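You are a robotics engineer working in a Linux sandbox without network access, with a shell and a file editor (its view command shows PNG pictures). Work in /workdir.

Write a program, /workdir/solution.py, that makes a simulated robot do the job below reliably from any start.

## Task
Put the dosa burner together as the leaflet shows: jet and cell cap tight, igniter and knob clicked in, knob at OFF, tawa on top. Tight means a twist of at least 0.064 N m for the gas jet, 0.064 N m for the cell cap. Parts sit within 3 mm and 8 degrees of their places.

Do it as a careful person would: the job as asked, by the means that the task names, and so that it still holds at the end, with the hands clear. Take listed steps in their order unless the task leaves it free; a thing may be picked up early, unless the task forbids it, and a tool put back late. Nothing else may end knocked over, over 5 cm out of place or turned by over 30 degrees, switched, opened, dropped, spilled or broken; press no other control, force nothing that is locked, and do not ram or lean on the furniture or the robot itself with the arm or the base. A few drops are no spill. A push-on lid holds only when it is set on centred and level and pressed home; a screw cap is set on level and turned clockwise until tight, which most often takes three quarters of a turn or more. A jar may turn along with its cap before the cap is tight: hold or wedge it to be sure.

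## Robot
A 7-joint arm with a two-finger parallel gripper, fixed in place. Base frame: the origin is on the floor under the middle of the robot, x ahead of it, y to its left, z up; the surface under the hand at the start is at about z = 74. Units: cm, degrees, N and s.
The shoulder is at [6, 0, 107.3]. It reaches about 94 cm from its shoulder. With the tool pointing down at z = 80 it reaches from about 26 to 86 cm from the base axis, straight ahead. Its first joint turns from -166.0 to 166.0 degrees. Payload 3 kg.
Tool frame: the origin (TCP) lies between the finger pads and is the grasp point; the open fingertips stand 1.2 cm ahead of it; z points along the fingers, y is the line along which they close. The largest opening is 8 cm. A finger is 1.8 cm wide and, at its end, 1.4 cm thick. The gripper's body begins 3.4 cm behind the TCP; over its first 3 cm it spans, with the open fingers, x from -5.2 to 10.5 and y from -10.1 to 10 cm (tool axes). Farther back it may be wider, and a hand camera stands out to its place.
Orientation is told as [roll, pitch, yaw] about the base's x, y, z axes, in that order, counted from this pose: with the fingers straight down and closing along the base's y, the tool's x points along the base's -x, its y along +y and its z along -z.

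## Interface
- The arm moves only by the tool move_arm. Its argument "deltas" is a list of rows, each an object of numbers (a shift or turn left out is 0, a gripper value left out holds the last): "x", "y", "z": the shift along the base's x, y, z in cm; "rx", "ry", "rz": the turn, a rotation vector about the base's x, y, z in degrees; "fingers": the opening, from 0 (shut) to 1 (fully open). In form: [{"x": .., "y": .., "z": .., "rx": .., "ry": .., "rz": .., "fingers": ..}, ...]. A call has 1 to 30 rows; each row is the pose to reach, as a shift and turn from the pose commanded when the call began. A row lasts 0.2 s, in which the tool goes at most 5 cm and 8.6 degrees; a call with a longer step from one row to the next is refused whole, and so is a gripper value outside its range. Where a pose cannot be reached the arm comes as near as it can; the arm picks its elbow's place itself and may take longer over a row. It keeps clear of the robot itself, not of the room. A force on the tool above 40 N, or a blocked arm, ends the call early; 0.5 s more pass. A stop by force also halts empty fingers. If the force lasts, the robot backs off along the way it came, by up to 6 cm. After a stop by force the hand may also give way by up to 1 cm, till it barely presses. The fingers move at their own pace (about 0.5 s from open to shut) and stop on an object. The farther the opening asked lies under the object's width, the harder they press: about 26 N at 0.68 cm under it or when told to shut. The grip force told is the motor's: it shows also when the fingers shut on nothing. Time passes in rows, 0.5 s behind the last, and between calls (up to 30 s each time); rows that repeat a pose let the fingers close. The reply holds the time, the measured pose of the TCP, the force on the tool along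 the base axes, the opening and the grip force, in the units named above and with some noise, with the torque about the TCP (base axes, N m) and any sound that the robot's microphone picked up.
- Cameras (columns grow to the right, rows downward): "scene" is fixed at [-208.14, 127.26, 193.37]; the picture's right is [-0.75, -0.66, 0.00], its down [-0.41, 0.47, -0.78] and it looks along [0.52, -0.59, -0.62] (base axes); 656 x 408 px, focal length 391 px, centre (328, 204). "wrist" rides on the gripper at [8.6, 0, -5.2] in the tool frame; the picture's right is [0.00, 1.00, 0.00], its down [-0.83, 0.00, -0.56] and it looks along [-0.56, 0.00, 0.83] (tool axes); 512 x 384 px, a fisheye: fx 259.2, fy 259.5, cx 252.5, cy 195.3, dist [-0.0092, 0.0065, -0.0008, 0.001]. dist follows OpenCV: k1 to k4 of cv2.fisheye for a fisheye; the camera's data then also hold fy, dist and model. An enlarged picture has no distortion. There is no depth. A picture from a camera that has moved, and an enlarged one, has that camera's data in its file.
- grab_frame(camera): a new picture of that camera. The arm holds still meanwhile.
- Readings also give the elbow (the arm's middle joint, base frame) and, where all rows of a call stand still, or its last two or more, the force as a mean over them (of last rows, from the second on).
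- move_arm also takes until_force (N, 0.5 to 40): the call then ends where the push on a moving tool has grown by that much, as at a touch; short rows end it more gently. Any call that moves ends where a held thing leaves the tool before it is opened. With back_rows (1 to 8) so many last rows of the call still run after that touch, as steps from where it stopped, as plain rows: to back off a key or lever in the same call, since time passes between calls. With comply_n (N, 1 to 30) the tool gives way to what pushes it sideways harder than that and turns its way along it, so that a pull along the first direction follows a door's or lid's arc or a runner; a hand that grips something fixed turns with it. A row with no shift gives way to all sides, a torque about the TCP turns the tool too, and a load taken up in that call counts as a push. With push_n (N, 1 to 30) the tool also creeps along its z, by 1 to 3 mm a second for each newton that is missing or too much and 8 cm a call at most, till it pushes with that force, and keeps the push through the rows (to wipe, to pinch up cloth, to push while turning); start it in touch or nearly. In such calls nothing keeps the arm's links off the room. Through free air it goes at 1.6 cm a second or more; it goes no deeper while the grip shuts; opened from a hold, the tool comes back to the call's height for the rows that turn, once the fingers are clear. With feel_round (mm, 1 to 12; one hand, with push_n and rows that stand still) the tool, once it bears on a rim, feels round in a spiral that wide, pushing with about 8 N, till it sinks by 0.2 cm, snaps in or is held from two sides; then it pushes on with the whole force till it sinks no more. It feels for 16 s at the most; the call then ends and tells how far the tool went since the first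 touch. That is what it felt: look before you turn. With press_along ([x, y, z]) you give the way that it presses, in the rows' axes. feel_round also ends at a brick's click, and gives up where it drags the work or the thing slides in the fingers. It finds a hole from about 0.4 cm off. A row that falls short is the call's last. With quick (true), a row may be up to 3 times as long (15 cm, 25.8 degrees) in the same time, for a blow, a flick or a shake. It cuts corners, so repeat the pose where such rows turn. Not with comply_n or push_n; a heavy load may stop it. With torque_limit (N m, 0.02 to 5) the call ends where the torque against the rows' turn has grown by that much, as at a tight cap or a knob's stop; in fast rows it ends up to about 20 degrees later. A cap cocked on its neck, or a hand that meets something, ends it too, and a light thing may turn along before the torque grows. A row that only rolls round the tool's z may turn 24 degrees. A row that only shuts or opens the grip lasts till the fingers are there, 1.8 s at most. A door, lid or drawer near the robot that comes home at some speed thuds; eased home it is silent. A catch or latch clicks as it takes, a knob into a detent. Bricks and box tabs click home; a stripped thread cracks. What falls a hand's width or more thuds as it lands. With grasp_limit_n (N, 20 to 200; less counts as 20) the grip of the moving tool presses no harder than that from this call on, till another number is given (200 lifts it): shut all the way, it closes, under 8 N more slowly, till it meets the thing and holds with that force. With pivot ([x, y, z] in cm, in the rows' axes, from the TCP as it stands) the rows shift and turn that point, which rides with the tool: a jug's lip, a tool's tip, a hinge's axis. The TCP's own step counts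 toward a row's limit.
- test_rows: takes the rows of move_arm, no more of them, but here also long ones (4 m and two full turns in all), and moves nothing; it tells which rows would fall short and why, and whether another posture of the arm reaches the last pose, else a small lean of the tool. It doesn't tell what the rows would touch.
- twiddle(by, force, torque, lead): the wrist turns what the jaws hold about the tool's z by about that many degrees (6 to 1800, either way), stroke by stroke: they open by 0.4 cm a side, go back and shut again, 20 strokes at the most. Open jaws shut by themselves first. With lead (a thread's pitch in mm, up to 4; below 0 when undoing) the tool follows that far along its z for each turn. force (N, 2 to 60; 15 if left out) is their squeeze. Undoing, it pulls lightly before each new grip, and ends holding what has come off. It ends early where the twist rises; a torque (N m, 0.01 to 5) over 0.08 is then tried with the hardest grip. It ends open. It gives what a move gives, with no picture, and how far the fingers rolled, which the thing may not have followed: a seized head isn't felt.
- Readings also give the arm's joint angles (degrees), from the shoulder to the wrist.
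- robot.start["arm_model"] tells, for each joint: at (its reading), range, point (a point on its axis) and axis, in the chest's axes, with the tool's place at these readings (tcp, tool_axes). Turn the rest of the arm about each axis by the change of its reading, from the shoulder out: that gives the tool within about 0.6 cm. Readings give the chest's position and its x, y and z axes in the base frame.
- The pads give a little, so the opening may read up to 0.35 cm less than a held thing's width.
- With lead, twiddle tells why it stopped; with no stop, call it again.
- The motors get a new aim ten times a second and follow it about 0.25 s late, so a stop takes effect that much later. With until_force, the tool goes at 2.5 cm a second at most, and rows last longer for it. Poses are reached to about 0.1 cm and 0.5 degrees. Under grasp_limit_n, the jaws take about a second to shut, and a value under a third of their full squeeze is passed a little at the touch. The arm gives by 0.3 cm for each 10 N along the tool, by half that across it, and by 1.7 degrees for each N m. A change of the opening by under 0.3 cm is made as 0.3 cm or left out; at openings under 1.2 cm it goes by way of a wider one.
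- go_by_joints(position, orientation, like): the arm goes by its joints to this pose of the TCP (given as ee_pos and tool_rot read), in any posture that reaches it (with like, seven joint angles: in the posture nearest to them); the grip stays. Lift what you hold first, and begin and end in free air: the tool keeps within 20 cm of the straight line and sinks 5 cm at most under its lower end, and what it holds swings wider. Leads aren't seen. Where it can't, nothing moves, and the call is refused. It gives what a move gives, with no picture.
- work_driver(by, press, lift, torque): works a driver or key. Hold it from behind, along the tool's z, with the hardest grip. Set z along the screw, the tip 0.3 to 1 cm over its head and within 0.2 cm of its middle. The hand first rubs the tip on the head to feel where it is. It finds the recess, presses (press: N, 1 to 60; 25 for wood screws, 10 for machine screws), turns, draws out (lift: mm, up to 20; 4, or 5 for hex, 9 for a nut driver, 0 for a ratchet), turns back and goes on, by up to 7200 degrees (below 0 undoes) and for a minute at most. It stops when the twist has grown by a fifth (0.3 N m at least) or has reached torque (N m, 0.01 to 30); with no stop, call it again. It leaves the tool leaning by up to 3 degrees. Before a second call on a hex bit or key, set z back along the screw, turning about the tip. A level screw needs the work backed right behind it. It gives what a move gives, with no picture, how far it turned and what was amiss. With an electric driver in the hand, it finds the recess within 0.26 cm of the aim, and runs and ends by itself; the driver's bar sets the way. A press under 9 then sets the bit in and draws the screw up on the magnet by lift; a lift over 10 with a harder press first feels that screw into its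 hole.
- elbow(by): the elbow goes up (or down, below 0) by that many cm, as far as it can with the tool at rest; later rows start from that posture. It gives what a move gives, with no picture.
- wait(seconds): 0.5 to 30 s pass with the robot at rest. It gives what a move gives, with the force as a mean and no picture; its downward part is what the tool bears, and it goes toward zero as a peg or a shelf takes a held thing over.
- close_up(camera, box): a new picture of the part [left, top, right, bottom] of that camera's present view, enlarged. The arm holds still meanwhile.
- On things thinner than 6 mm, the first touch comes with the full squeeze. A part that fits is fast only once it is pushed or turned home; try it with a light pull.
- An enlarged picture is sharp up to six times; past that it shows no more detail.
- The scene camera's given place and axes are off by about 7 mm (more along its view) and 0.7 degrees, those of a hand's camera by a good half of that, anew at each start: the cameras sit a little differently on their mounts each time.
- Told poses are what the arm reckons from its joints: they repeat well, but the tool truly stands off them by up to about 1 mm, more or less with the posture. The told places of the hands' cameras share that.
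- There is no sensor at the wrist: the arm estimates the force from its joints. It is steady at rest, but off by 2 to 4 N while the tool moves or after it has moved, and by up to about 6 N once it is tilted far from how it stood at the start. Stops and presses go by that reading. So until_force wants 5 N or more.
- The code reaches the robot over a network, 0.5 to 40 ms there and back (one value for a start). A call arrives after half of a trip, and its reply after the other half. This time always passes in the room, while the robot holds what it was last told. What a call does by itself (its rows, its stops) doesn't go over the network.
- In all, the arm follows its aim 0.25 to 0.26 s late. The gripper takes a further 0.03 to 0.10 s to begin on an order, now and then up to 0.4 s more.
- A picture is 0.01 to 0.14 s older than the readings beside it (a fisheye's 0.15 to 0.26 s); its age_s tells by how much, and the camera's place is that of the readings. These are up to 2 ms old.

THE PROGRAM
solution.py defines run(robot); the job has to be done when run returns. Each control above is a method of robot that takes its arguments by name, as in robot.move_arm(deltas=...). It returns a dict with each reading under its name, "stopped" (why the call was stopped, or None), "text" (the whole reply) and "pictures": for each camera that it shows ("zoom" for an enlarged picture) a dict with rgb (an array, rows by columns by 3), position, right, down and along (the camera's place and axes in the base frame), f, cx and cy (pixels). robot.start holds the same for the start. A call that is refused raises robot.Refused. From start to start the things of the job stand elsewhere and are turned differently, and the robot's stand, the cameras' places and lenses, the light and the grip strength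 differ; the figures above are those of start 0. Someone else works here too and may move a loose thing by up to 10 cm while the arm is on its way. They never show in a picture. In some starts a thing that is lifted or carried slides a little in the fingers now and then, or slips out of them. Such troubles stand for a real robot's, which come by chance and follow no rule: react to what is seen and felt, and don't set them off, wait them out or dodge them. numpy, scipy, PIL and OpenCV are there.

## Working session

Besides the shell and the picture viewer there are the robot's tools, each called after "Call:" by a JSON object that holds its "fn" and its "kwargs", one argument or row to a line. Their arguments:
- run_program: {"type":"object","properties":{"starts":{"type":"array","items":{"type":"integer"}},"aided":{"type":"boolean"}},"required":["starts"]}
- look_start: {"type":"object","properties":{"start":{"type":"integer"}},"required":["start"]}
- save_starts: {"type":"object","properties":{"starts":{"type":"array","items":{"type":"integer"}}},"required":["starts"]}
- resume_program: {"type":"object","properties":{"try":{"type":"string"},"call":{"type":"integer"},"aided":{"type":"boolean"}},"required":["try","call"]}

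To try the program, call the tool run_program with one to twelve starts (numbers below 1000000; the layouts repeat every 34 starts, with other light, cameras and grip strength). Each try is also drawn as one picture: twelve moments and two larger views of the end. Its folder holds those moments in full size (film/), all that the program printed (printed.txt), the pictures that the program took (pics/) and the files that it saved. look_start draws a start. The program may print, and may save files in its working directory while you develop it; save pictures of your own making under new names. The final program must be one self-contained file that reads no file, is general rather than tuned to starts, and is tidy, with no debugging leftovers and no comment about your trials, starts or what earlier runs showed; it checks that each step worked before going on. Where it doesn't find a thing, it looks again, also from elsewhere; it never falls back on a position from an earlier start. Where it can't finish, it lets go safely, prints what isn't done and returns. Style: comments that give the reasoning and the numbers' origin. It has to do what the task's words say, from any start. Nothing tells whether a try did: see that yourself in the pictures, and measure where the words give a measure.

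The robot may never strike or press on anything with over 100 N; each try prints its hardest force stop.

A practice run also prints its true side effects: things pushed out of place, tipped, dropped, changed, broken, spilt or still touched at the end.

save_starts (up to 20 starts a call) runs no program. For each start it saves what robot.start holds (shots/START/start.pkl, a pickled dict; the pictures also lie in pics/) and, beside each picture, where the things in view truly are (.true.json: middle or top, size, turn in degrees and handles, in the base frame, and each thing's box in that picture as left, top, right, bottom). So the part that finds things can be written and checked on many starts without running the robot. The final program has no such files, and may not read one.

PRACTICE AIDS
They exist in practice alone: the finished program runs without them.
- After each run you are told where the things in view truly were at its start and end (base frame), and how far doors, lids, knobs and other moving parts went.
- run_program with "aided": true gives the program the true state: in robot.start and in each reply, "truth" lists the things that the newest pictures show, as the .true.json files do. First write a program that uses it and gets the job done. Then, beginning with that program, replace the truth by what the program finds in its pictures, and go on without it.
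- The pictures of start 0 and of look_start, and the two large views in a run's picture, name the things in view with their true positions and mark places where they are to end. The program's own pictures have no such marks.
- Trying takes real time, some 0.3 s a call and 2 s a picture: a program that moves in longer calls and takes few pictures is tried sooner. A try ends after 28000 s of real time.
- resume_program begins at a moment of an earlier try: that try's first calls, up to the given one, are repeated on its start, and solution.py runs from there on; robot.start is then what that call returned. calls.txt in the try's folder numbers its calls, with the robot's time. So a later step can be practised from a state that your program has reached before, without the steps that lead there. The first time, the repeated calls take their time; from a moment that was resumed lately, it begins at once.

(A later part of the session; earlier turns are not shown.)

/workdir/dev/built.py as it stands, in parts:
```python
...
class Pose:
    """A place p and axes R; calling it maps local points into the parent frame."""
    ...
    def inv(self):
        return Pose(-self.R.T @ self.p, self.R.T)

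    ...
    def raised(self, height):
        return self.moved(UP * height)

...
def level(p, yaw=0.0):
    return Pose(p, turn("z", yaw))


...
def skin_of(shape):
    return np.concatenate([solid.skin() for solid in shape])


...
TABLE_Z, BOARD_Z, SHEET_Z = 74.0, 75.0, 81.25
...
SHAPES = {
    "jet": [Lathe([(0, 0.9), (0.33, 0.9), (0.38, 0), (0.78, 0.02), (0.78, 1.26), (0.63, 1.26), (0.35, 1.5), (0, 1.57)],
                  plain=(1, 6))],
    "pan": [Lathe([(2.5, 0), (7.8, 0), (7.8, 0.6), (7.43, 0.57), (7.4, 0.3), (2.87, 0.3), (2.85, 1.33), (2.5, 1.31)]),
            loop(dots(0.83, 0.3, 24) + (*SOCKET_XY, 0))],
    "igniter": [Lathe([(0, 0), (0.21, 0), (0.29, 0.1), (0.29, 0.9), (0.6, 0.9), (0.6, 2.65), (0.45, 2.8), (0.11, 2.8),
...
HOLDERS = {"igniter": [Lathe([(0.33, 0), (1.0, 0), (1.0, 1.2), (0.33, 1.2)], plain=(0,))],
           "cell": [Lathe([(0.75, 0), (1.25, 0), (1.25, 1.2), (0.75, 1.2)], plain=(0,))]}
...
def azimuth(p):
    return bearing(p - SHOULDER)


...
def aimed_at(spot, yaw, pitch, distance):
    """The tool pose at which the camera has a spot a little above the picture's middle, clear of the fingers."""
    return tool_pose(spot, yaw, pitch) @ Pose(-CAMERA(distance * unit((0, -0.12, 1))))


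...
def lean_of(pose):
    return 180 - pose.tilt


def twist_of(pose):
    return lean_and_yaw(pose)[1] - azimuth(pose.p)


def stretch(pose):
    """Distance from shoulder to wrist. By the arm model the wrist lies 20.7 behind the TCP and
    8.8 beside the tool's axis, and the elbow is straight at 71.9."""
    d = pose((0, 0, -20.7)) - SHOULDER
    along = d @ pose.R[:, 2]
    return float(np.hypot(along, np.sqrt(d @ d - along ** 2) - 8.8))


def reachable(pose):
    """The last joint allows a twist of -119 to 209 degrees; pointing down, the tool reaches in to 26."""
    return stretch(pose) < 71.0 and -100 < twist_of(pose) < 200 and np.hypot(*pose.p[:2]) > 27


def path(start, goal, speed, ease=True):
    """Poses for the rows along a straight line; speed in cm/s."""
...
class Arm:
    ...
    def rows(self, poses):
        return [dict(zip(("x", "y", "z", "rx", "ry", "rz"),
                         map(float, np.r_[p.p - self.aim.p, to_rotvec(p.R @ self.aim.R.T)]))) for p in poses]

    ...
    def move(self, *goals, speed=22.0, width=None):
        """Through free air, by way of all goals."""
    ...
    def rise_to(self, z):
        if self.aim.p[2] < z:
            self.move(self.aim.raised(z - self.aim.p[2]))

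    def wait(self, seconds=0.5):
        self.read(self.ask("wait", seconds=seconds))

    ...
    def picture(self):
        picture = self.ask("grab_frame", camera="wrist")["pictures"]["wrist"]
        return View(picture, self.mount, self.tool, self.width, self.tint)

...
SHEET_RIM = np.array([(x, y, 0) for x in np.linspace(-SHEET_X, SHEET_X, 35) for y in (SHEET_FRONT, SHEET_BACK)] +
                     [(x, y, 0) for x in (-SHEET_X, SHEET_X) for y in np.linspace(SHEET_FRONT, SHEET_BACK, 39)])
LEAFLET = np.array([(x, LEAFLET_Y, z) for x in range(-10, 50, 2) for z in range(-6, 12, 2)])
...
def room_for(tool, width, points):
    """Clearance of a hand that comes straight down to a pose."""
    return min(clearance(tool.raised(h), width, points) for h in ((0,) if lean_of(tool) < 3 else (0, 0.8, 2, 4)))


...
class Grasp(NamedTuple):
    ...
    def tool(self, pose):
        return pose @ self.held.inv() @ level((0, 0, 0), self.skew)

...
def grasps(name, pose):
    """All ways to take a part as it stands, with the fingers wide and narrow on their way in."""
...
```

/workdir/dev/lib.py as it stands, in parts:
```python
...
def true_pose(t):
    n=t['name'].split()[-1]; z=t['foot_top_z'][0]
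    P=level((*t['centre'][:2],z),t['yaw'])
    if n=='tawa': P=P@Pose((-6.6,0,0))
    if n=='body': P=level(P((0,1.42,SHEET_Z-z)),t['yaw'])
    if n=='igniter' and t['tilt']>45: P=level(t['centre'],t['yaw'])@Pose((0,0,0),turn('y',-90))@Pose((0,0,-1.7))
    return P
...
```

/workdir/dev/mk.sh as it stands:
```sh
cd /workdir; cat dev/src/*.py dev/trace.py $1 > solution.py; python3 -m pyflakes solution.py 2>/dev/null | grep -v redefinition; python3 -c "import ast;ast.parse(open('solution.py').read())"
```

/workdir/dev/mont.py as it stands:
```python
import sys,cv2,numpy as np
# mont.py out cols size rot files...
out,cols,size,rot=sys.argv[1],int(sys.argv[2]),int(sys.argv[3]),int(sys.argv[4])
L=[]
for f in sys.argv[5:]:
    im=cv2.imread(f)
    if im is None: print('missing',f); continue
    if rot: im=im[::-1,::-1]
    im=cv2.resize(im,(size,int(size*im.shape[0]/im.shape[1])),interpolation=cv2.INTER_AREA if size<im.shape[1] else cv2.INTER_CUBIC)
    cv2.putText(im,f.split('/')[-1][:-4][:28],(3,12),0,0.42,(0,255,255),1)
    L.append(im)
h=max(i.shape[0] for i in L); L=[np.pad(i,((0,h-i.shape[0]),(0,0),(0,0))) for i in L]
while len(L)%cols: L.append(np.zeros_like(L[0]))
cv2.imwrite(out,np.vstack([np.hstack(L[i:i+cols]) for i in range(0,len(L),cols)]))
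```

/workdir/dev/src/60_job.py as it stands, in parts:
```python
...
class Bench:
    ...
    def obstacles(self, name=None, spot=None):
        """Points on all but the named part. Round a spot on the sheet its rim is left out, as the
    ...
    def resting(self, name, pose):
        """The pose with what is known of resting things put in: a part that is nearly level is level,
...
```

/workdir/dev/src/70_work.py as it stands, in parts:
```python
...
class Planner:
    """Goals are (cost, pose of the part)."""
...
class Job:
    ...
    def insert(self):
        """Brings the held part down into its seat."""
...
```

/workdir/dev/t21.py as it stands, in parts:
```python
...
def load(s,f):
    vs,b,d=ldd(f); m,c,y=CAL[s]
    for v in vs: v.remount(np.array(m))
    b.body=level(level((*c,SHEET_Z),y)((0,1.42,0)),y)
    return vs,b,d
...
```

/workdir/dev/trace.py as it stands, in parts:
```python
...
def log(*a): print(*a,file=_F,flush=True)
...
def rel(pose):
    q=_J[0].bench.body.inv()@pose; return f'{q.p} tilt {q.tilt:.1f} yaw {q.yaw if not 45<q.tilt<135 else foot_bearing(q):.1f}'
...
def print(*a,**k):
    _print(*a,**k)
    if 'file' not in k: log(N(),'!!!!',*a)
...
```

```bash
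cd /workdir; for s in 2 3; do echo "=== $s"; awk '/===== pan/{f=1} f{print} /===== igniter/{exit}' runs/030_start$s/trace.txt | cut -c1-170 | head -42; done; for s in 6 9 33; do echo "=== $s"; awk '/===== pan/{f=1} f{print} /===== igniter/{exit}' runs/030_start$s/trace.txt | cut -c1-170 | head -9; done; tail -5 runs/030_start33/trace.txt | cut -c1-200
```

```text
=== 2
143 ===== pan True t=299
150 exam igniter [-23.6    9.64  -5.56] tilt 89.9 yaw -142.7 m 0.61 w 6.3 T [-22.3  10.7  -6.3] 90 127 twist 2 cpu 1 
      grasp (90, 180) twist 92 lean 0 open 2.9 cost 0.5 room -0.13 sunk 0.02 SPOT cpu 0
153 look2 igniter [ 0.04 -0.04  0.01] m 0.56
155   lower True tips -5.00 twist 92 lean 0
155 !!!! igniter: a finger met something on its way down
165 exam igniter [-23.59   9.64  -5.57] tilt 90.0 yaw -142.6 m 0.64 w 6.3 T [-22.3  10.7  -6.3] 90 127 twist 2 cpu 1 
      grasp (90, 0) twist -100 lean 0 open 3.3 cost 1.4 room -0.06 sunk 0.02 SPOT cpu 0
168 look2 igniter [ 0.03 -0.04  0.02] m 0.72
170   lower True tips -5.03 twist -100 lean 0
170 !!!! igniter: a finger met something on its way down
180 exam igniter [-23.61   9.69  -5.66] tilt 89.5 yaw -142.8 m 0.63 w 6.1 T [-22.3  10.7  -6.3] 90 127 twist 2 cpu 1 
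      grasp (90, 180) twist 92 lean 0 open 2.9 cost 0.5 room -0.13 sunk 0.02 SPOT cpu 0
183 look2 igniter [ 0.03  0.   -0.  ] m 0.56
185   lower True tips -5.00 twist 92 lean 0
185 !!!! igniter: a finger met something on its way down
195 exam igniter [-23.64   9.69  -5.68] tilt 89.4 yaw -142.9 m 0.62 w 6.1 T [-22.3  10.7  -6.3] 90 127 twist 2 cpu 1 
      grasp (90, 180) twist 91 lean 0 open 2.9 cost 0.5 room -0.13 sunk 0.02 SPOT cpu 0
198 look2 igniter [ 0.04  0.03 -0.  ] m 0.56
200   lower True tips -5.01 twist 92 lean 0
200 !!!! igniter: a finger met something on its way down
210 exam igniter [-23.58   9.64  -5.5 ] tilt 90.1 yaw -142.6 m 0.63 w 6.2 T [-22.3  10.7  -6.3] 90 127 twist 2 cpu 1 
      grasp (90, 0) twist -100 lean 0 open 3.3 cost 1.4 room -0.07 sunk 0.02 SPOT cpu 0
213 look2 igniter [ 0.07 -0.06 -0.01] m 0.71
215   lower True tips -5.03 twist -100 lean 0
215 !!!! igniter: a finger met something on its way down
225 exam igniter [-23.59   9.67  -5.6 ] tilt 89.8 yaw -142.6 m 0.64 w 6.3 T [-22.3  10.7  -6.3] 90 127 twist 2 cpu 1 
      grasp (1.08, 90) twist 14 lean 0 open 4.7 cost 1.3 room -0.18 sunk 0.02 SPOT cpu 0
228 look2 igniter [ 0.07  0.   -0.  ] m 0.53
239   lower True [ -0.78 -10.8    0.66] tilt 89.8 yaw 118.0 twist -72 lean 15
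250 exam igniter [ -0.75 -10.81   0.56] tilt 89.9 yaw 118.4 m 0.56 w 5.7 T [  0.1 -12.3  -0.2] 90 28 twist 3 cpu 1 
      grasp (45, 180) twist 19 lean 45 open 2.5 cost 0.0 room 1.29 sunk 0.02 seat cpu 0
262 look2 igniter [-0.    0.01  0.  ] m 0.36
275 inhand igniter  [ 0.06 -0.01 -0.01] [0.03 0.29 0.2 ] m 0.70 w 1.08
279   lower False [-0.01  4.26  0.36] tilt 0.2 yaw 60.2 twist -37 lean 45
290   MOVED cup [-21.18   1.2   -6.3 ] tilt 0.0 yaw 46.4 -> [-21.59   0.79  -6.3 ] tilt 0.0 yaw 46.4 T [-21.6   0.8  -6.2] 0 -9
290 exam igniter [0.03 4.27 0.24] tilt 0.2 yaw 60.2 m 0.57 w 6.2 T [0.  4.3 0.2] 0 26 twist 3 cpu 1 SEATED
296   lower True tips 3.00 twist -7 lean 0
      297 move_arm {'push_n': 15} [46.3, 49.95, 85.3] [-1.1, -4.4, 14.5] snap 
306 exam igniter [0.   4.3  0.05] tilt 0.3 yaw 60.2 m 0.57 w 6.2 T [0.  4.3 0. ] 0 26 twist 2 cpu 1 SEATED
306 ===== igniter True t=490
=== 3
158 ===== pan True t=317
166 exam igniter [ 18.53 -22.66  -5.72] tilt 115.3 yaw -74.9 m 0.07 w 0.6 T [-21.9   9.5  -6.5] 90 -126 twist 4 cpu 3 
166 LOST igniter [ 17.19 -22.84  -6.67]
170 spots igniter 0.16[ 12.  -13.8   0.6]90 0.13[ 9.4 -8.2  0.6]90 0.00[10.8  5.3 -7.2]0 0.00[10.8  9.4 -7.2]0 T [-21.9   9.5  -6.5] 90 -126 cpu 1
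177 exam igniter [  9.96 -15.99   0.37] tilt 88.1 yaw -135.2 m 0.21 w 1.7 T [-21.9   9.5  -6.5] 90 -126 twist 4 cpu 3 
177 LOST igniter [ 11.98 -13.78   0.59]
184 exam igniter [ 11.79 -10.25   0.99] tilt 91.2 yaw -87.4 m 0.15 w 1.3 T [-21.9   9.5  -6.5] 90 -126 twist 3 cpu 4 
184 LOST igniter [ 9.4  -8.22  0.59]
187 spots igniter 0.24[11.7 -9.3 -6.7]90 0.19[-16.   -8.5  -6.7]90 0.16[3.3 6.4 0.6]90 0.14[2.5 9.4 0.6]90 T [-21.9   9.5  -6.5] 90 -126 cpu 1
195 exam igniter [14.94 -8.42 -5.63] tilt 80.2 yaw -24.9 m 0.18 w 0.9 T [-21.9   9.5  -6.5] 90 -126 twist 4 cpu 4 
195 LOST igniter [11.71 -9.34 -6.67]
204 exam igniter [-15.12  -8.98  -5.54] tilt 119.2 yaw -154.4 m 0.13 w 0.7 T [-21.9   9.5  -6.5] 90 -126 twist 3 cpu 3 
204 LOST igniter [-16.02  -8.5   -6.68]
208 spots igniter 0.29[-23.2  10.6  -5.7]90 0.26[ 16.7 -20.2  -6.7]90 0.24[  4.5 -20.6  -6.7]90 0.14[ 63.8 -19.1  -6.7]90 T [-21.9   9.5  -6.5] 90 -126 cpu 2
215 exam igniter [-23.29  10.54  -5.63] tilt 90.1 yaw 143.5 m 0.72 w 7.6 T [-21.9   9.5  -6.5] 90 -126 twist 2 cpu 1 
      grasp (90, 180) twist 32 lean 0 open 2.5 cost 0.4 room -0.12 sunk 0.02 SPOT cpu 0
218 look2 igniter [ 0.05  0.   -0.  ] m 0.62
220   lower True tips -5.00 twist 32 lean 0
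220 !!!! igniter: a finger met something on its way down
230 exam igniter [-23.29  10.51  -5.59] tilt 89.9 yaw 143.5 m 0.74 w 8.0 T [-21.9   9.5  -6.5] 90 -126 twist 2 cpu 1 
      grasp (90, 180) twist 32 lean 0 open 2.5 cost 0.4 room -0.12 sunk 0.02 SPOT cpu 0
233 look2 igniter [ 0.08 -0.   -0.01] m 0.62
235   lower True tips -4.98 twist 32 lean 0
235 !!!! igniter: a finger met something on its way down
245 exam igniter [-23.31  10.55  -5.65] tilt 90.2 yaw 143.5 m 0.73 w 7.8 T [-21.9   9.5  -6.5] 90 -126 twist 2 cpu 1 
      grasp (90, 180) twist 32 lean 0 open 2.5 cost 0.4 room -0.12 sunk 0.02 SPOT cpu 0
248 look2 igniter [0.04 0.   0.01] m 0.65
250   lower True tips -4.99 twist 33 lean 0
250 !!!! igniter: a finger met something on its way down
260 exam igniter [-23.29  10.55  -5.63] tilt 90.1 yaw 143.5 m 0.73 w 7.9 T [-21.9   9.5  -6.5] 90 -126 twist 2 cpu 1 
      grasp (90, 180) twist 32 lean 0 open 2.5 cost 0.4 room -0.12 sunk 0.02 SPOT cpu 0
263 look2 igniter [0.06 0.01 0.01] m 0.56
265   lower True tips -4.97 twist 32 lean 0
265 !!!! igniter: a finger met something on its way down
275 exam igniter [-23.29  10.52  -5.61] tilt 90.0 yaw 143.5 m 0.73 w 7.9 T [-21.9   9.5  -6.5] 90 -126 twist 2 cpu 1 
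      grasp (90, 180) twist 32 lean 0 open 2.5 cost 0.4 room -0.12 sunk 0.02 SPOT cpu 0
278 look2 igniter [ 0.05 -0.   -0.01] m 0.57
280   lower True tips -4.99 twist 33 lean 0
280 !!!! igniter: a finger met something on its way down
290 exam igniter [-23.29  10.52  -5.61] tilt 90.1 yaw 143.5 m 0.74 w 7.9 T [-21.9   9.5  -6.5] 90 -126 twist 2 cpu 1 
      grasp (90, 180) twist 32 lean 0 open 2.5 cost 0.4 room -0.12 sunk 0.02 SPOT cpu 0
293 look2 igniter [ 0.06 -0.   -0.  ] m 0.64
=== 6
142 ===== pan True t=268
149 exam igniter [-23.76  12.76  -5.57] tilt 89.8 yaw -74.5 m 0.69 w 7.9 T [-24.3  14.4  -6.5] 90 -164 twist 2 cpu 1 
      holder igniter [-21.    11.76  -6.25]
149 !!!! igniter: the hand cannot get at it
158 exam igniter [-23.76  12.8   -5.63] tilt 89.5 yaw -74.5 m 0.69 w 7.9 T [-24.3  14.4  -6.5] 90 -164 twist 2 cpu 1 
158 !!!! igniter: the hand cannot get at it
167 exam igniter [-23.78  12.79  -5.64] tilt 89.3 yaw -74.4 m 0.66 w 7.6 T [-24.3  14.4  -6.5] 90 -164 twist 2 cpu 1 
167 !!!! igniter: the hand cannot get at it
176 exam igniter [-23.75  12.76  -5.6 ] tilt 89.5 yaw -74.5 m 0.70 w 8.0 T [-24.3  14.4  -6.5] 90 -164 twist 2 cpu 1 
=== 9
116 ===== pan True t=248
124 exam igniter [-14.42  16.42  -6.74] tilt 88.6 yaw 90.5 m 0.29 w 1.0  twist 2 cpu 4 
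124 !!!! igniter: the hand cannot get at it
134 exam igniter [-14.39  16.21  -5.9 ] tilt 81.9 yaw 97.2 m 0.14 w 0.5  twist 2 cpu 4 
134 LOST igniter [-14.42  16.42  -6.74]
138 spots igniter 0.34[11.4 24.8 -6.6]90 0.19[16.8 14.1 -6.7]90 0.10[ 2.   8.7 -0. ]0 0.09[-11.5   2.4   0.6]90  cpu 1
145 exam igniter [ 9.8  24.37 -6.73] tilt 47.5 yaw -86.6 m 0.42 w 3.7 T [-10.   11.9  -7.5] 90 -14 twist 2 cpu 3 
145 !!!! igniter: the hand cannot get at it
154 exam igniter [ 9.9  23.9  -6.13] tilt 52.6 yaw -82.7 m 0.36 w 3.2 T [-10.   11.9  -7.5] 90 -14 twist 2 cpu 2 
=== 33
115 ===== pan True t=243
122 exam igniter [-22.92   9.59  -5.76] tilt 88.6 yaw -107.3 m 0.57 w 6.1 T [-22.4  11.1  -6.2] 90 -24 twist 2 cpu 1 
      holder igniter [-19.31  10.75  -6.25]
122 !!!! igniter: the hand cannot get at it
131 exam igniter [-22.89   9.5   -5.63] tilt 88.8 yaw -107.2 m 0.57 w 6.2 T [-22.4  11.1  -6.2] 90 -24 twist 2 cpu 1 
131 !!!! igniter: the hand cannot get at it
140 exam igniter [-22.91   9.51  -5.63] tilt 89.0 yaw -107.3 m 0.63 w 6.9 T [-22.4  11.1  -6.2] 90 -24 twist 3 cpu 1 
140 !!!! igniter: the hand cannot get at it
149 exam igniter [-22.9    9.49  -5.62] tilt 89.2 yaw -107.2 m 0.64 w 6.9 T [-22.4  11.1  -6.2] 90 -24 twist 2 cpu 1 
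257 !!!! igniter: the hand cannot get at it
257 ===== igniter False t=373
258 !!!! leaving: the arm stopped on its way: the pose is out of reach
258 !!!! not done: igniter, cup, ring, top, cell, cap, knob, stand, tawa
real 447.58623790740967 cpu 54.694081969
```

```bash
cd /workdir && python3 dev/mont.py dev/m.png 3 460 0 $(for s in 2 3 6 9 33; do ls runs/030_start$s/d*_exam_igniter.jpg | head -1; done) $(ls runs/030_start3/d*_look2_igniter.jpg | head -1)
```

```text
(no output)
```

View /workdir/dev/m.png

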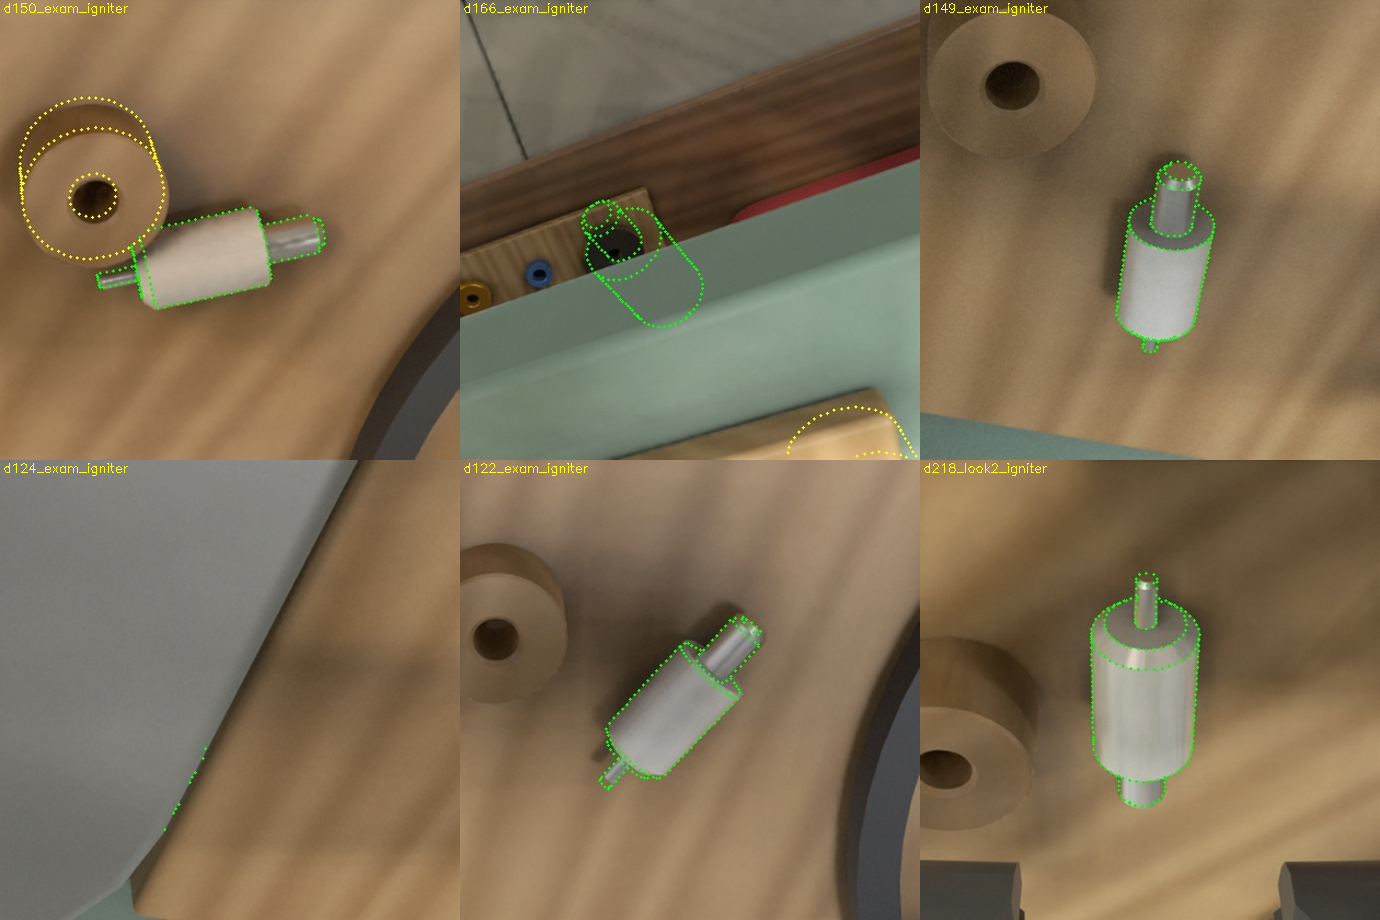

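```bash
cd /workdir && for s in 3 9; do head -3 runs/030_start$s/trace.txt | cut -c1-330; grep -n "MOVED\|holder" runs/030_start$s/trace.txt | cut -c1-200; done; cat > dev/t25.py <<'EOF'
import sys,glob; sys.path.insert(0,'dev'); from lib import *
def explain(b,name,pose,n=8):
    P=Planner(b); pts=b.obstacles(name,pose.p); rows=[]
    parts={k:p(skin_of(SHAPES[k])) for k,p in b.loose.items() if k!=name}; parts.update({'h_'+k:p(skin_of(HOLDERS[k])) for k,p in b.holders.items()}); parts['body']=b.body(SHEET_RIM); parts['leaf']=b.body(LEAFLET)
    for g in grasps(name,pose):
        t=g.tool(pose); sunk=b.sunk(t,g.opening); room=room_for(t.raised(min(sunk,.4)),g.opening,pts)
        rows.append((room,g,t,sunk))
    for title,keep in (('reachable',lambda r:reachable(r[2])),('any',lambda r:True)):
        print('  ',title)
        for room,g,t,sunk in sorted([r for r in rows if keep(r) and r[3]<.4],key=lambda r:-r[0])[:n]:
            who=min(parts,key=lambda k:room_for(t.raised(sunk),g.opening,parts[k]))
            print(f'     room {room:.2f} by {who:10s} kind {g.kind[:3]} cost {g.cost:.1f} skew {g.skew} open {g.opening:.1f} twist {twist_of(t):.0f} lean {lean_of(t):.0f} stretch {stretch(t):.1f} sunk {sunk:.2f}')
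if __name__=='__main__':
  for s in (2,3,6,33):
    f=sorted(glob.glob(f'runs/030_start{s}/d*_exam_igniter.pkl'))[{2:0,3:-1}.get(s,0)]
    vs,b,d=ldd(f); pose=b.resting('igniter',d['pose'])
    print(s,rel(b,pose),'stand',rel(b,b.loose['stand']),'holder',b.body.inv()(b.holders['igniter'].p) if 'igniter' in b.holders else None,'dist',np.hypot(*pose.p[:2]))
    explain(b,'igniter',pose,5)
EOF
python3 dev/t25.py
```

```text
37 body True (array([45.36, 42.45, 81.25]), -46.7) [ 0.01 -0.07 -0.13 -0.29 -0.16  0.89] [-0.01 -0.05]
44 survey cap[ 19. -11.] top[-23. -15.] ring[-23.  -7.] jet[-26.   0.] cup[-21.   2.] tawa[27. 10.] pan[-36. -10.] igniter[ 17. -23.] knob[ 36. -12.] stand[-36.  10.] cell[36. -5.] MISSING set() boards [27.32  2.4 ] -0.0 [-30.63   0.36] 1.9 cpu 19
51 exam jet [-25.6    0.06  -6.23] tilt 1.7 yaw 166.7 m 0.42 w 4.5 T [-25.5   0.1  -6.2] 0 2 twist 3 cpu 4 
12:      holder igniter [ 15.73 -16.57  -6.25]
37 body True (array([51.02, 48.21, 81.25]), -45.7) [-0.26 -0.   -0.07 -0.19 -0.18  0.55] [ 0.01 -0.04]
44 survey cap[ 20. -12.] ring[-19.  -8.] knob[ 36. -14.] top[-16. -17.] jet[-24.  -6.] cell[37. -6.] cup[-19.   2.] pan[-35. -11.] tawa[28.  8.] stand[-34.   8.] igniter[-15.  11.] MISSING set() boards [27.96  0.62] -1.4 [-29.15  -1.11] 0.7 cpu 13
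51 exam jet [-24.59  -6.43  -6.2 ] tilt 0.9 yaw 165.7 m 0.41 w 4.4 T [-24.7  -6.4  -6.2] 0 171 twist 3 cpu 5 
2 [-23.6    9.64  -5.67] tilt 90.0 yaw -142.7 stand [-35.19  10.89  -6.39] tilt 0.0 yaw 81.0 holder [-20.045  10.269  -6.25 ] dist 78.41385109382948
   reachable
     room -0.04 by stand      kind (1.08, 90, 0) cost 1.4 skew 24 open 3.3 twist -100 lean 0 stretch 68.5 sunk 0.02
     room -0.11 by stand      kind (1.08, 90, 180) cost 0.5 skew 12 open 2.9 twist 92 lean 0 stretch 68.4 sunk 0.02
     room -0.11 by stand      kind (1.08, 90, 180) cost 0.9 skew 12 open 2.9 twist 91 lean 0 stretch 68.3 sunk 0.02
     room -0.11 by stand      kind (1.08, 90, 180) cost 1.3 skew 12 open 2.3 twist 91 lean 0 stretch 68.3 sunk 0.02
     room -0.12 by h_igniter  kind (1.08, 90, 0) cost 1.8 skew 24 open 2.7 twist -100 lean 0 stretch 68.5 sunk 0.02
   any
     room -0.04 by stand      kind (1.08, 90, 0) cost 1.4 skew 24 open 3.3 twist -100 lean 0 stretch 68.5 sunk 0.02
     room -0.11 by stand      kind (1.08, 90, 180) cost 0.5 skew 12 open 2.9 twist 92 lean 0 stretch 68.4 sunk 0.02
     room -0.11 by stand      kind (1.08, 90, 180) cost 0.9 skew 12 open 2.9 twist 91 lean 0 stretch 68.3 sunk 0.02
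     room -0.11 by stand      kind (1.08, 90, 180) cost 1.3 skew 12 open 2.3 twist 91 lean 0 stretch 68.3 sunk 0.02
     room -0.12 by h_igniter  kind (1.08, 90, 0) cost 1.8 skew 24 open 2.7 twist -100 lean 0 stretch 68.5 sunk 0.02
3 [-23.3   10.53  -5.67] tilt 90.0 yaw 143.5 stand [-36.04   9.59  -6.4 ] tilt 0.0 yaw 91.6 holder [ 15.802 -16.492  -6.25 ] dist 76.18912468520638
   reachable
     room -0.10 by stand      kind (1.08, 90, 180) cost 0.4 skew 0 open 2.5 twist 32 lean 0 stretch 64.3 sunk 0.02
     room -0.10 by stand      kind (1.08, 90, 180) cost 0.9 skew 0 open 1.9 twist 32 lean 0 stretch 64.3 sunk 0.02
     room -0.64 by stand      kind (1.08, 90, 0) cost 1.4 skew 24 open 3.3 twist 189 lean 0 stretch 63.7 sunk 0.02
     room -0.64 by stand      kind (1.08, 90, 0) cost 1.8 skew 24 open 2.7 twist 189 lean 0 stretch 63.7 sunk 0.02
     room -0.64 by stand      kind (1.08, 90, 180) cost 1.4 skew 24 open 3.3 twist 9 lean 0 stretch 63.7 sunk 0.02
   any
     room 1.01 by cup        kind (1.08, 75, 0) cost 0.5 skew 0.0 open 1.9 twist 212 lean 15 stretch 60.1 sunk 0.02
     room 0.95 by cup        kind (1.08, 75, 0) cost 0.0 skew 0.0 open 2.5 twist 212 lean 15 stretch 60.1 sunk 0.02
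     room 0.08 by body       kind (1.08, 60, 0) cost 0.0 skew 0.0 open 2.5 twist 213 lean 30 stretch 57.2 sunk 0.02
     room 0.08 by body       kind (1.08, 60, 0) cost 0.5 skew 0.0 open 1.9 twist 213 lean 30 stretch 57.2 sunk 0.02
     room -0.03 by cup        kind (1.08, 90, 0) cost 1.8 skew -24 open 2.7 twist -123 lean 0 stretch 63.7 sunk 0.02
6 [-23.76  12.76  -5.67] tilt 90.0 yaw -74.5 stand [-35.93  10.01  -6.36] tilt 0.0 yaw 90.7 holder None dist 84.71242001113553
   reachable
     room -0.43 by stand      kind (1.08, 105, 0) cost 0.0 skew 0.0 open 2.5 twist 1 lean 15 stretch 70.8 sunk 0.02
     room -0.43 by stand      kind (1.08, 105, 180) cost 0.0 skew 0.0 open 2.5 twist 181 lean 15 stretch 70.8 sunk 0.02
     room -0.43 by stand      kind (1.08, 105, 0) cost 0.5 skew 0.0 open 1.9 twist 1 lean 15 stretch 70.8 sunk 0.02
     room -0.43 by stand      kind (1.08, 105, 180) cost 0.5 skew 0.0 open 1.9 twist 181 lean 15 stretch 70.8 sunk 0.02
     room -0.69 by stand      kind (1.08, 120, 180) cost 0.0 skew 0.0 open 2.5 twist 181 lean 30 stretch 67.4 sunk 0.02
   any
     room 0.51 by stand      kind (1.08, 90, 180) cost 1.8 skew -24 open 2.7 twist 205 lean 0 stretch 76.0 sunk 0.02
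     room 0.49 by stand      kind (1.08, 90, 180) cost 1.4 skew -24 open 2.7 twist 205 lean 0 stretch 75.6 sunk 0.02
     room 0.39 by stand      kind (1.08, 90, 180) cost 1.8 skew -24 open 2.7 twist 205 lean 0 stretch 75.2 sunk 0.02
     room 0.26 by stand      kind (1.08, 90, 180) cost 1.4 skew -24 open 3.3 twist 205 lean 0 stretch 76.0 sunk 0.02
     room 0.24 by stand      kind (1.08, 90, 180) cost 1.4 skew -24 open 3.3 twist 205 lean 0 stretch 75.2 sunk 0.02
33 [-22.92   9.59  -5.67] tilt 90.0 yaw -107.3 stand [-34.25   8.98  -6.36] tilt 0.0 yaw 90.4 holder None dist 83.53494296802322
   reachable
     room -0.98 by stand      kind (1.08, 120, 0) cost 0.0 skew 0.0 open 2.5 twist -37 lean 30 stretch 64.6 sunk 0.32
     room -0.98 by stand      kind (1.08, 120, 0) cost 0.5 skew 0.0 open 1.9 twist -37 lean 30 stretch 64.6 sunk 0.32
     room -1.14 by stand      kind (1.08, 90, 0) cost 0.9 skew -12 open 2.9 twist -25 lean 0 stretch 70.9 sunk 0.02
     room -1.14 by stand      kind (1.08, 90, 180) cost 0.9 skew -12 open 2.9 twist 155 lean 0 stretch 70.9 sunk 0.02
     room -1.14 by stand      kind (1.08, 90, 0) cost 1.3 skew -12 open 2.3 twist -25 lean 0 stretch 70.9 sunk 0.02
   any
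     room -0.54 by stand      kind (np.float64(3.4), 1.08, 90) cost 1.3 skew 0.0 open 4.7 twist -127 lean 0 stretch 71.2 sunk 0.02
     room -0.54 by stand      kind (np.float64(3.4), 1.08, 90) cost 1.7 skew 0.0 open 4.7 twist -127 lean 0 stretch 71.5 sunk 0.02
     room -0.54 by stand      kind (np.float64(3.4), 1.08, 90) cost 1.7 skew 0.0 open 4.7 twist -127 lean 0 stretch 70.9 sunk 0.02
     room -0.54 by stand      kind (np.float64(3.4), 1.08, 90) cost 1.8 skew 0.0 open 4.1 twist -127 lean 0 stretch 71.2 sunk 0.02
     room -0.54 by stand      kind (np.float64(3.4), 1.08, 90) cost 2.2 skew 0.0 open 4.1 twist -127 lean 0 stretch 71.5 sunk 0.02
```

```bash
cd /workdir && cat dev/t18.py; python3 - <<'EOF'
import sys,glob,json; sys.path.insert(0,'dev'); from lib import *
for s in range(34):
    T={}
    for f in glob.glob(f'shots/{s}/pics/*.true.json'):
        for t in json.load(open(f))['things']: T[t['name'].split()[-1]]=t
    B=true_pose(T['body']); g=T.get('igniter'); st=T.get('stand')
    print(s,g and (B.inv()(g['centre']).round(1),g['tilt'],round(np.hypot(*g['centre'][:2]),1)),st and (B.inv()(st['centre']).round(1)[:2],round(np.hypot(*st['centre'][:2]),1)))
EOF
```

```text
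import sys,time; sys.path.insert(0,'dev'); from lib import *
run=sys.argv[1]
fs=sorted(glob.glob(run+'/d*_over_all.pkl'))[:2]
L=[ldd(f) for f in fs]; b=L[0][1]; b.loose={}; b.boards=[]
it=iter([l[0][0] for l in L]); b.overview=lambda *a: next(it); b.search=lambda *a:None
b.survey()
T={}
for f in fs: T.update(ld(f.replace('over_all','truth')))
for k in SEATS:
    if k not in b.loose: b.loose[k]=true_pose(T[k]) if k in T else b.body@Pose((-18,-17,-6.25))
for k in LONG: b.note_holder(k,L[k=='igniter'][0][0])
def play(name,pose,tag):
    pl=Planner(b); out=[]
    for step in range(5):
        t=time.time()
        try: g,seat=pl.best_grasp(name,pose)
        except Trouble as e: out.append('FAIL'); break
        tool=g.tool(pose); load=Load(name,g.held,g.width)
        c,goal=pl.best_goal(load,pl.seatings(load) if seat else pl.layings(load,pose)); gt=goal@g.held.inv()
        out.append(f'[{g.kind[1]}{"s" if g.skew else ""}{"e" if len(g.kind)==5 else ""} tw{twist_of(tool):.0f} l{lean_of(tool):.0f} r{room_for(tool,g.opening,b.obstacles(name,pose.p)):.1f} k{b.sunk(tool,g.opening):.1f}> {"SEAT" if seat else round(goal.tilt)} tw{twist_of(gt):.0f} l{lean_of(gt):.0f} c{c:.1f} {time.time()-t:.0f}s]')
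        if seat: break
        rest=quarters(goal)*90; pl.turns.append((name,quarters(pose),rest//90))
        pose=stood(name,tipped(rest,foot_bearing(goal)),b.body(TURNING_SPOT))
    print(name,tag,*out,flush=True)
rng=np.random.default_rng(int(sys.argv[2]) if sys.argv[2:] else 0)
for name in SEATS:
    pose=b.resting(name,b.loose[name]); play(name,pose,'asis')
    if name not in WIDE and len(sys.argv)>2:
        s=np.sign(b.body.inv()(pose.p)[0])
        for tag,spot in (('board',ground_under(name,pose)*(1,1,0)+UP*75),('gap',b.body((s*(12.6+radius_of(name)),-8,-7.25))),('sheet',b.body((s*9.5,-3,0)))):
            for tilt in (0,90,180):
                if (tilt!=90 and name in LONG) or (tilt==0 and tag=='board'): continue
                play(name,stood(name,tipped(tilt,rng.uniform(0,360)),spot),f'{tag}{tilt}')
    b.fitted[name]=level((*SEATS[name].xy,SEATS[name].home),SEATS[name].yaw); del b.loose[name]
0 (array([-23.1,  14.3,  -5.7]), 90, np.float64(80.5)) (array([-35.2,  10.6]), np.float64(80.3))
1 (array([-20.8,  13.7,  -5.7]), 90, np.float64(80.1)) (array([-34.2,   9. ]), np.float64(78.7))
2 (array([-22.3,  10.9,  -5.7]), 90, np.float64(79.0)) (array([-35.2,  11.1]), np.float64(84.3))
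3 (array([-21.9,   9.6,  -5.7]), 90, np.float64(75.0)) (array([-36.1,   9.3]), np.float64(80.1))
4 (array([-24.7,   9.8,  -5.7]), 90, np.float64(74.5)) (array([-36.7,   7.8]), np.float64(78.6))
5 (array([-21.9,  15.7,  -5.7]), 90, np.float64(81.1)) (array([-34.2,  14.6]), np.float64(81.9))
6 (array([-24.1,  14.4,  -5.7]), 90, np.float64(86.4)) (array([-36.1,   9.9]), np.float64(85.4))
7 (array([-23.5,  16. ,  -5.7]), 90, np.float64(79.4)) (array([-36.3,  10.8]), np.float64(77.9))
8 None (array([-34.4,   7.9]), np.float64(74.0))
9 None (array([-34.5,   7.9]), np.float64(85.1))
10 (array([-20.5,  14.3,  -5.7]), 90, np.float64(83.9)) (array([-35.5,   9.6]), np.float64(83.1))
11 (array([-19.6,   8.6,  -4.2]), 0, np.float64(75.9)) (array([-34.6,   6.3]), np.float64(78.5))
12 (array([-22. ,  10. ,  -5.7]), 90, np.float64(72.3)) (array([-34.6,   8.2]), np.float64(72.8))
13 (array([-18.4,   6.6,  -5.7]), 90, np.float64(76.4)) (array([-34.9,   2.2]), np.float64(76.0))
14 (array([-22.6,   7.2,  -5.7]), 90, np.float64(76.2)) (array([-38.2,   7.5]), np.float64(81.4))
15 (array([-23.9,  14.7,  -5.7]), 90, np.float64(84.5)) (array([-37.2,  10.3]), np.float64(83.6))
16 (array([-15.4,   8.6,  -5.7]), 90, np.float64(84.0)) (array([-33.6,   8.7]), np.float64(86.7))
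17 (array([-17.4,  11.6,  -5.7]), 90, np.float64(84.1)) (array([-35.1,   5.6]), np.float64(81.8))
18 (array([-16.7,  11.7,  -5.7]), 90, np.float64(78.7)) (array([-34.7,  13.7]), np.float64(83.0))
19 (array([-22.1,   9.5,  -5.7]), 90, np.float64(83.3)) (array([-34. ,   6.6]), np.float64(83.4))
20 (array([-22. ,  11.2,  -5.7]), 90, np.float64(76.4)) (array([-34.5,   9.2]), np.float64(77.0))
21 (array([-22.3,  15.5,  -5.7]), 90, np.float64(78.9)) (array([-34.9,  10.6]), np.float64(76.8))
22 (array([-20.9,  10. ,  -4.2]), 0, np.float64(75.9)) (array([-36.1,   9.6]), np.float64(79.7))
23 (array([-15.6,  10.2,  -5.7]), 90, np.float64(76.7)) (array([-33.9,   8. ]), np.float64(76.5))
24 (array([-20.7,  10.7,  -5.7]), 90, np.float64(80.9)) (array([-34.7,   7. ]), np.float64(81.9))
25 (array([-22.2,  15.9,  -5.7]), 90, np.float64(77.8)) (array([-35.6,  13.5]), np.float64(81.3))
26 (array([-15.8,  16.8,  -5.7]), 90, np.float64(80.4)) (array([-34. ,  13.4]), np.float64(82.5))
27 None (array([-37.6,   7.7]), np.float64(72.0))
28 (array([-17.6,  16.6,  -5.7]), 90, np.float64(84.8)) (array([-36.4,  11.2]), np.float64(83.7))
29 None (array([-37.3,   3.6]), np.float64(82.5))
30 (array([-17.4,  16.9,  -5.7]), 90, np.float64(74.9)) (array([-34.4,  11.9]), np.float64(72.3))
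31 (array([-15.6,   8.6,  -5.7]), 90, np.float64(80.3)) (array([-34.3,   7.8]), np.float64(85.9))
32 (array([-17. ,   7.5,  -5.7]), 90, np.float64(78.8)) (array([-35.8,   7.7]), np.float64(83.1))
33 None (array([-34.3,   8.6]), np.float64(87.2))
```

```bash
cd /workdir && cat > dev/t26.py <<'EOF'
import sys,glob; sys.path.insert(0,'dev'); from lib import *
for run in sys.argv[1:]:
    last=None
    for f in sorted(glob.glob(run+'/d*.pkl'))[:22]:
        d=ld(f); t=d['truth'].get('igniter'); B=Pose(*d['body'])
        if t and t!=last: print(f[5:],B.inv()(t['centre']).round(1),t['tilt'],t['yaw']); last=t
EOF
python3 dev/t26.py runs/030_start9 runs/030_start6 runs/030_start3; ls runs/024_start9 | head -30 | tr '\n' ' '; grep -h "igniter" runs/024_start9/printed.txt runs/024_start9/trace.txt 2>/dev/null | head -5 | cut -c1-250; python3 dev/mont.py dev/m.png 2 700 0 runs/030_start9/d044_over_all.jpg $(ls runs/030_start9/d*_over_all.jpg | sed -n 3p) runs/030_start9/d145_exam_igniter.jpg runs/030_start3/d044_over_all.jpg
```

```text
030_start9/d041_over_all.pkl [-15.2  12.5  -5.7] 90 -136.0
030_start9/d064_in_jet.pkl [-10.   11.9  -6.7] 90 -60.0
030_start6/d041_over_all.pkl [-24.   14.4  -5.7] 90 -116.0
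030_start6/d078_exam_jet.pkl [-24.   14.4  -5.7] 90 -117.0
030_start6/d127_in_pan.pkl [-24.3  14.4  -5.7] 90 155.0
030_start3/d041_over_all.pkl [-21.9   9.7  -5.7] 90 98.0
030_start3/d093_exam_jet.pkl [-21.9   9.7  -5.7] 90 162.0
030_start3/d143_in_pan.pkl [-21.9   9.5  -5.7] 90 -173.0
calls.txt film.png look0.pkl over0.pkl over1.pkl over2.pkl over3.pkl over4.pkl printed.txt solution.py truth.pkl 
```

View /workdir/dev/m.png

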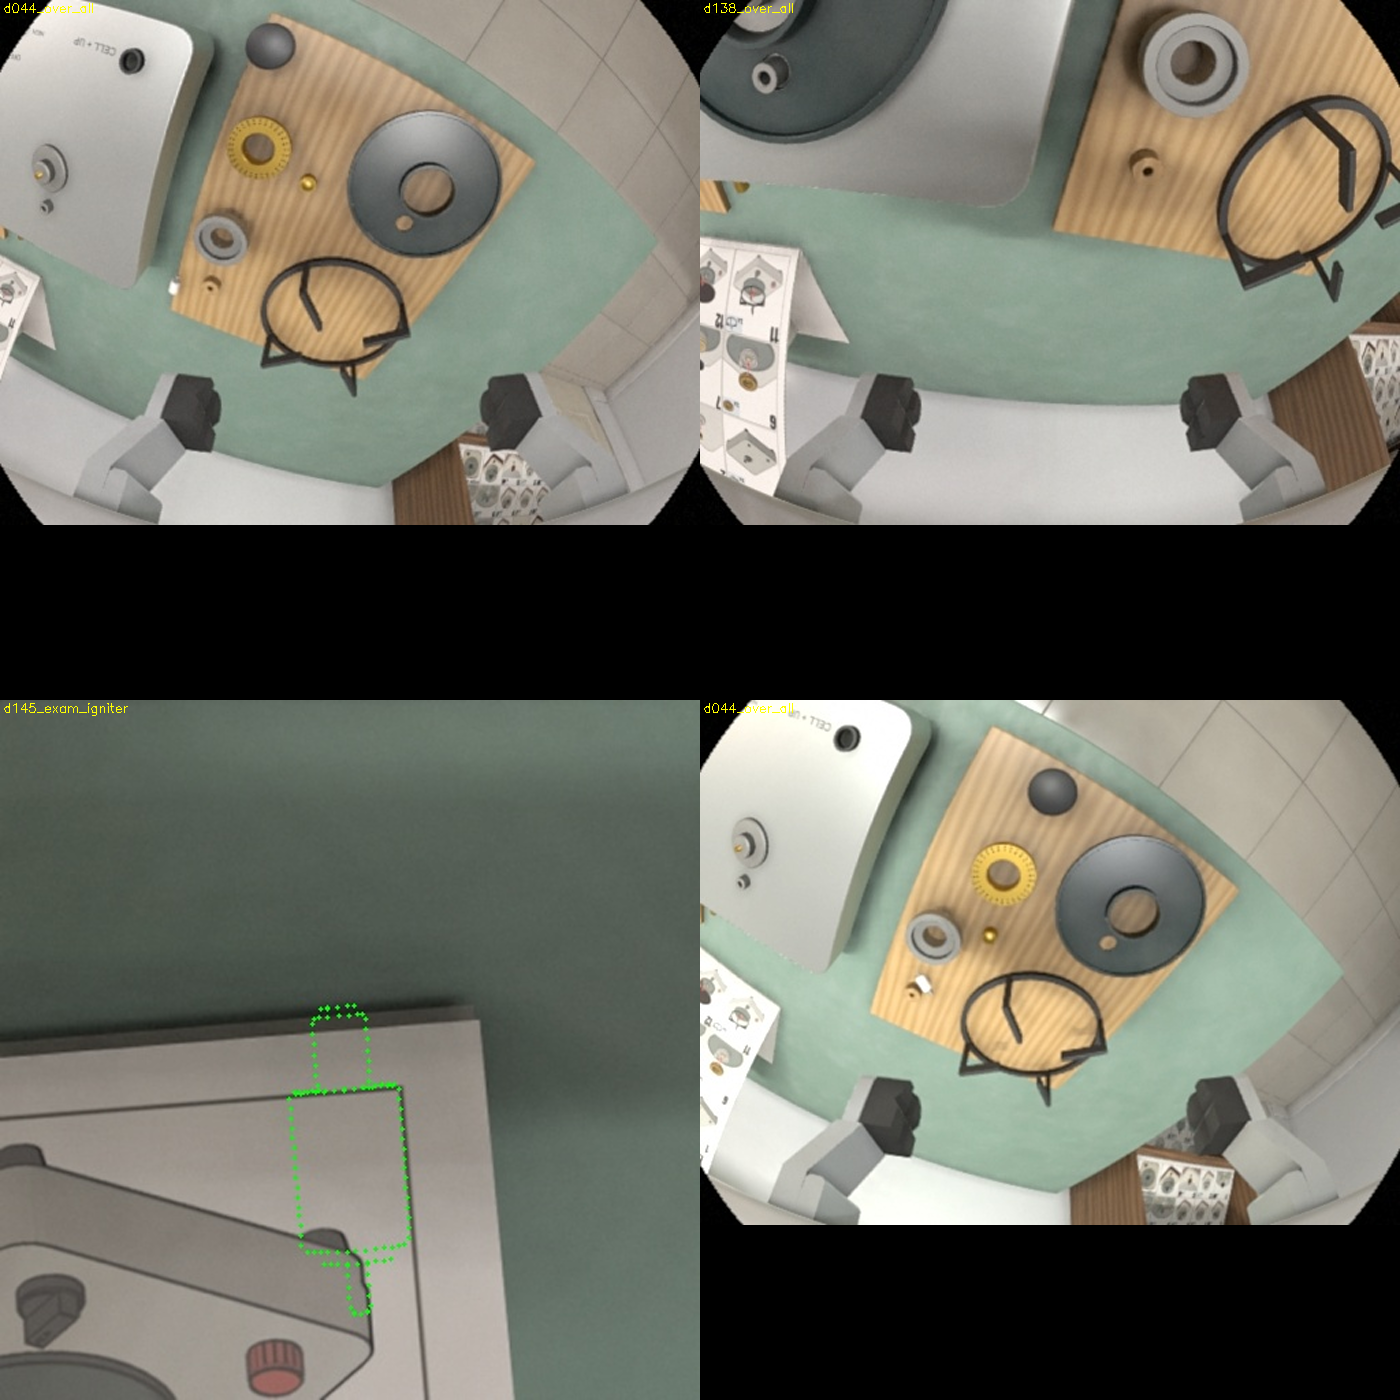

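```bash
cd /workdir && cat > dev/exp14.py <<'EOF'

def _run(robot):
    job=Job(robot); arm=job.arm
    T={t['name'].split()[-1]:t for t in robot.start['truth']}; t=T['body']
    B=level(level((*t['centre'][:2],SHEET_Z),t['yaw'])((0,1.42,0)),t['yaw']); out=[]
    spot=B((-18,11,-6)); arm.rise_to(100); arm.move(aimed_at(spot,azimuth(spot),15,27))
    for k in range(12):
        v=arm.picture(); n,g=_T.get('igniter',(0,None))
        out.append(f"{robot.t:.0f}:{tuple(B.inv()(g['centre']).round(1).tolist())}" if g and n==robot.n else f'{robot.t:.0f}:-')
        arm.wait(10 if k<4 else 30)
    log(*out)
EOF
bash dev/mk.sh dev/exp14.py
```

```text
(no output)
```

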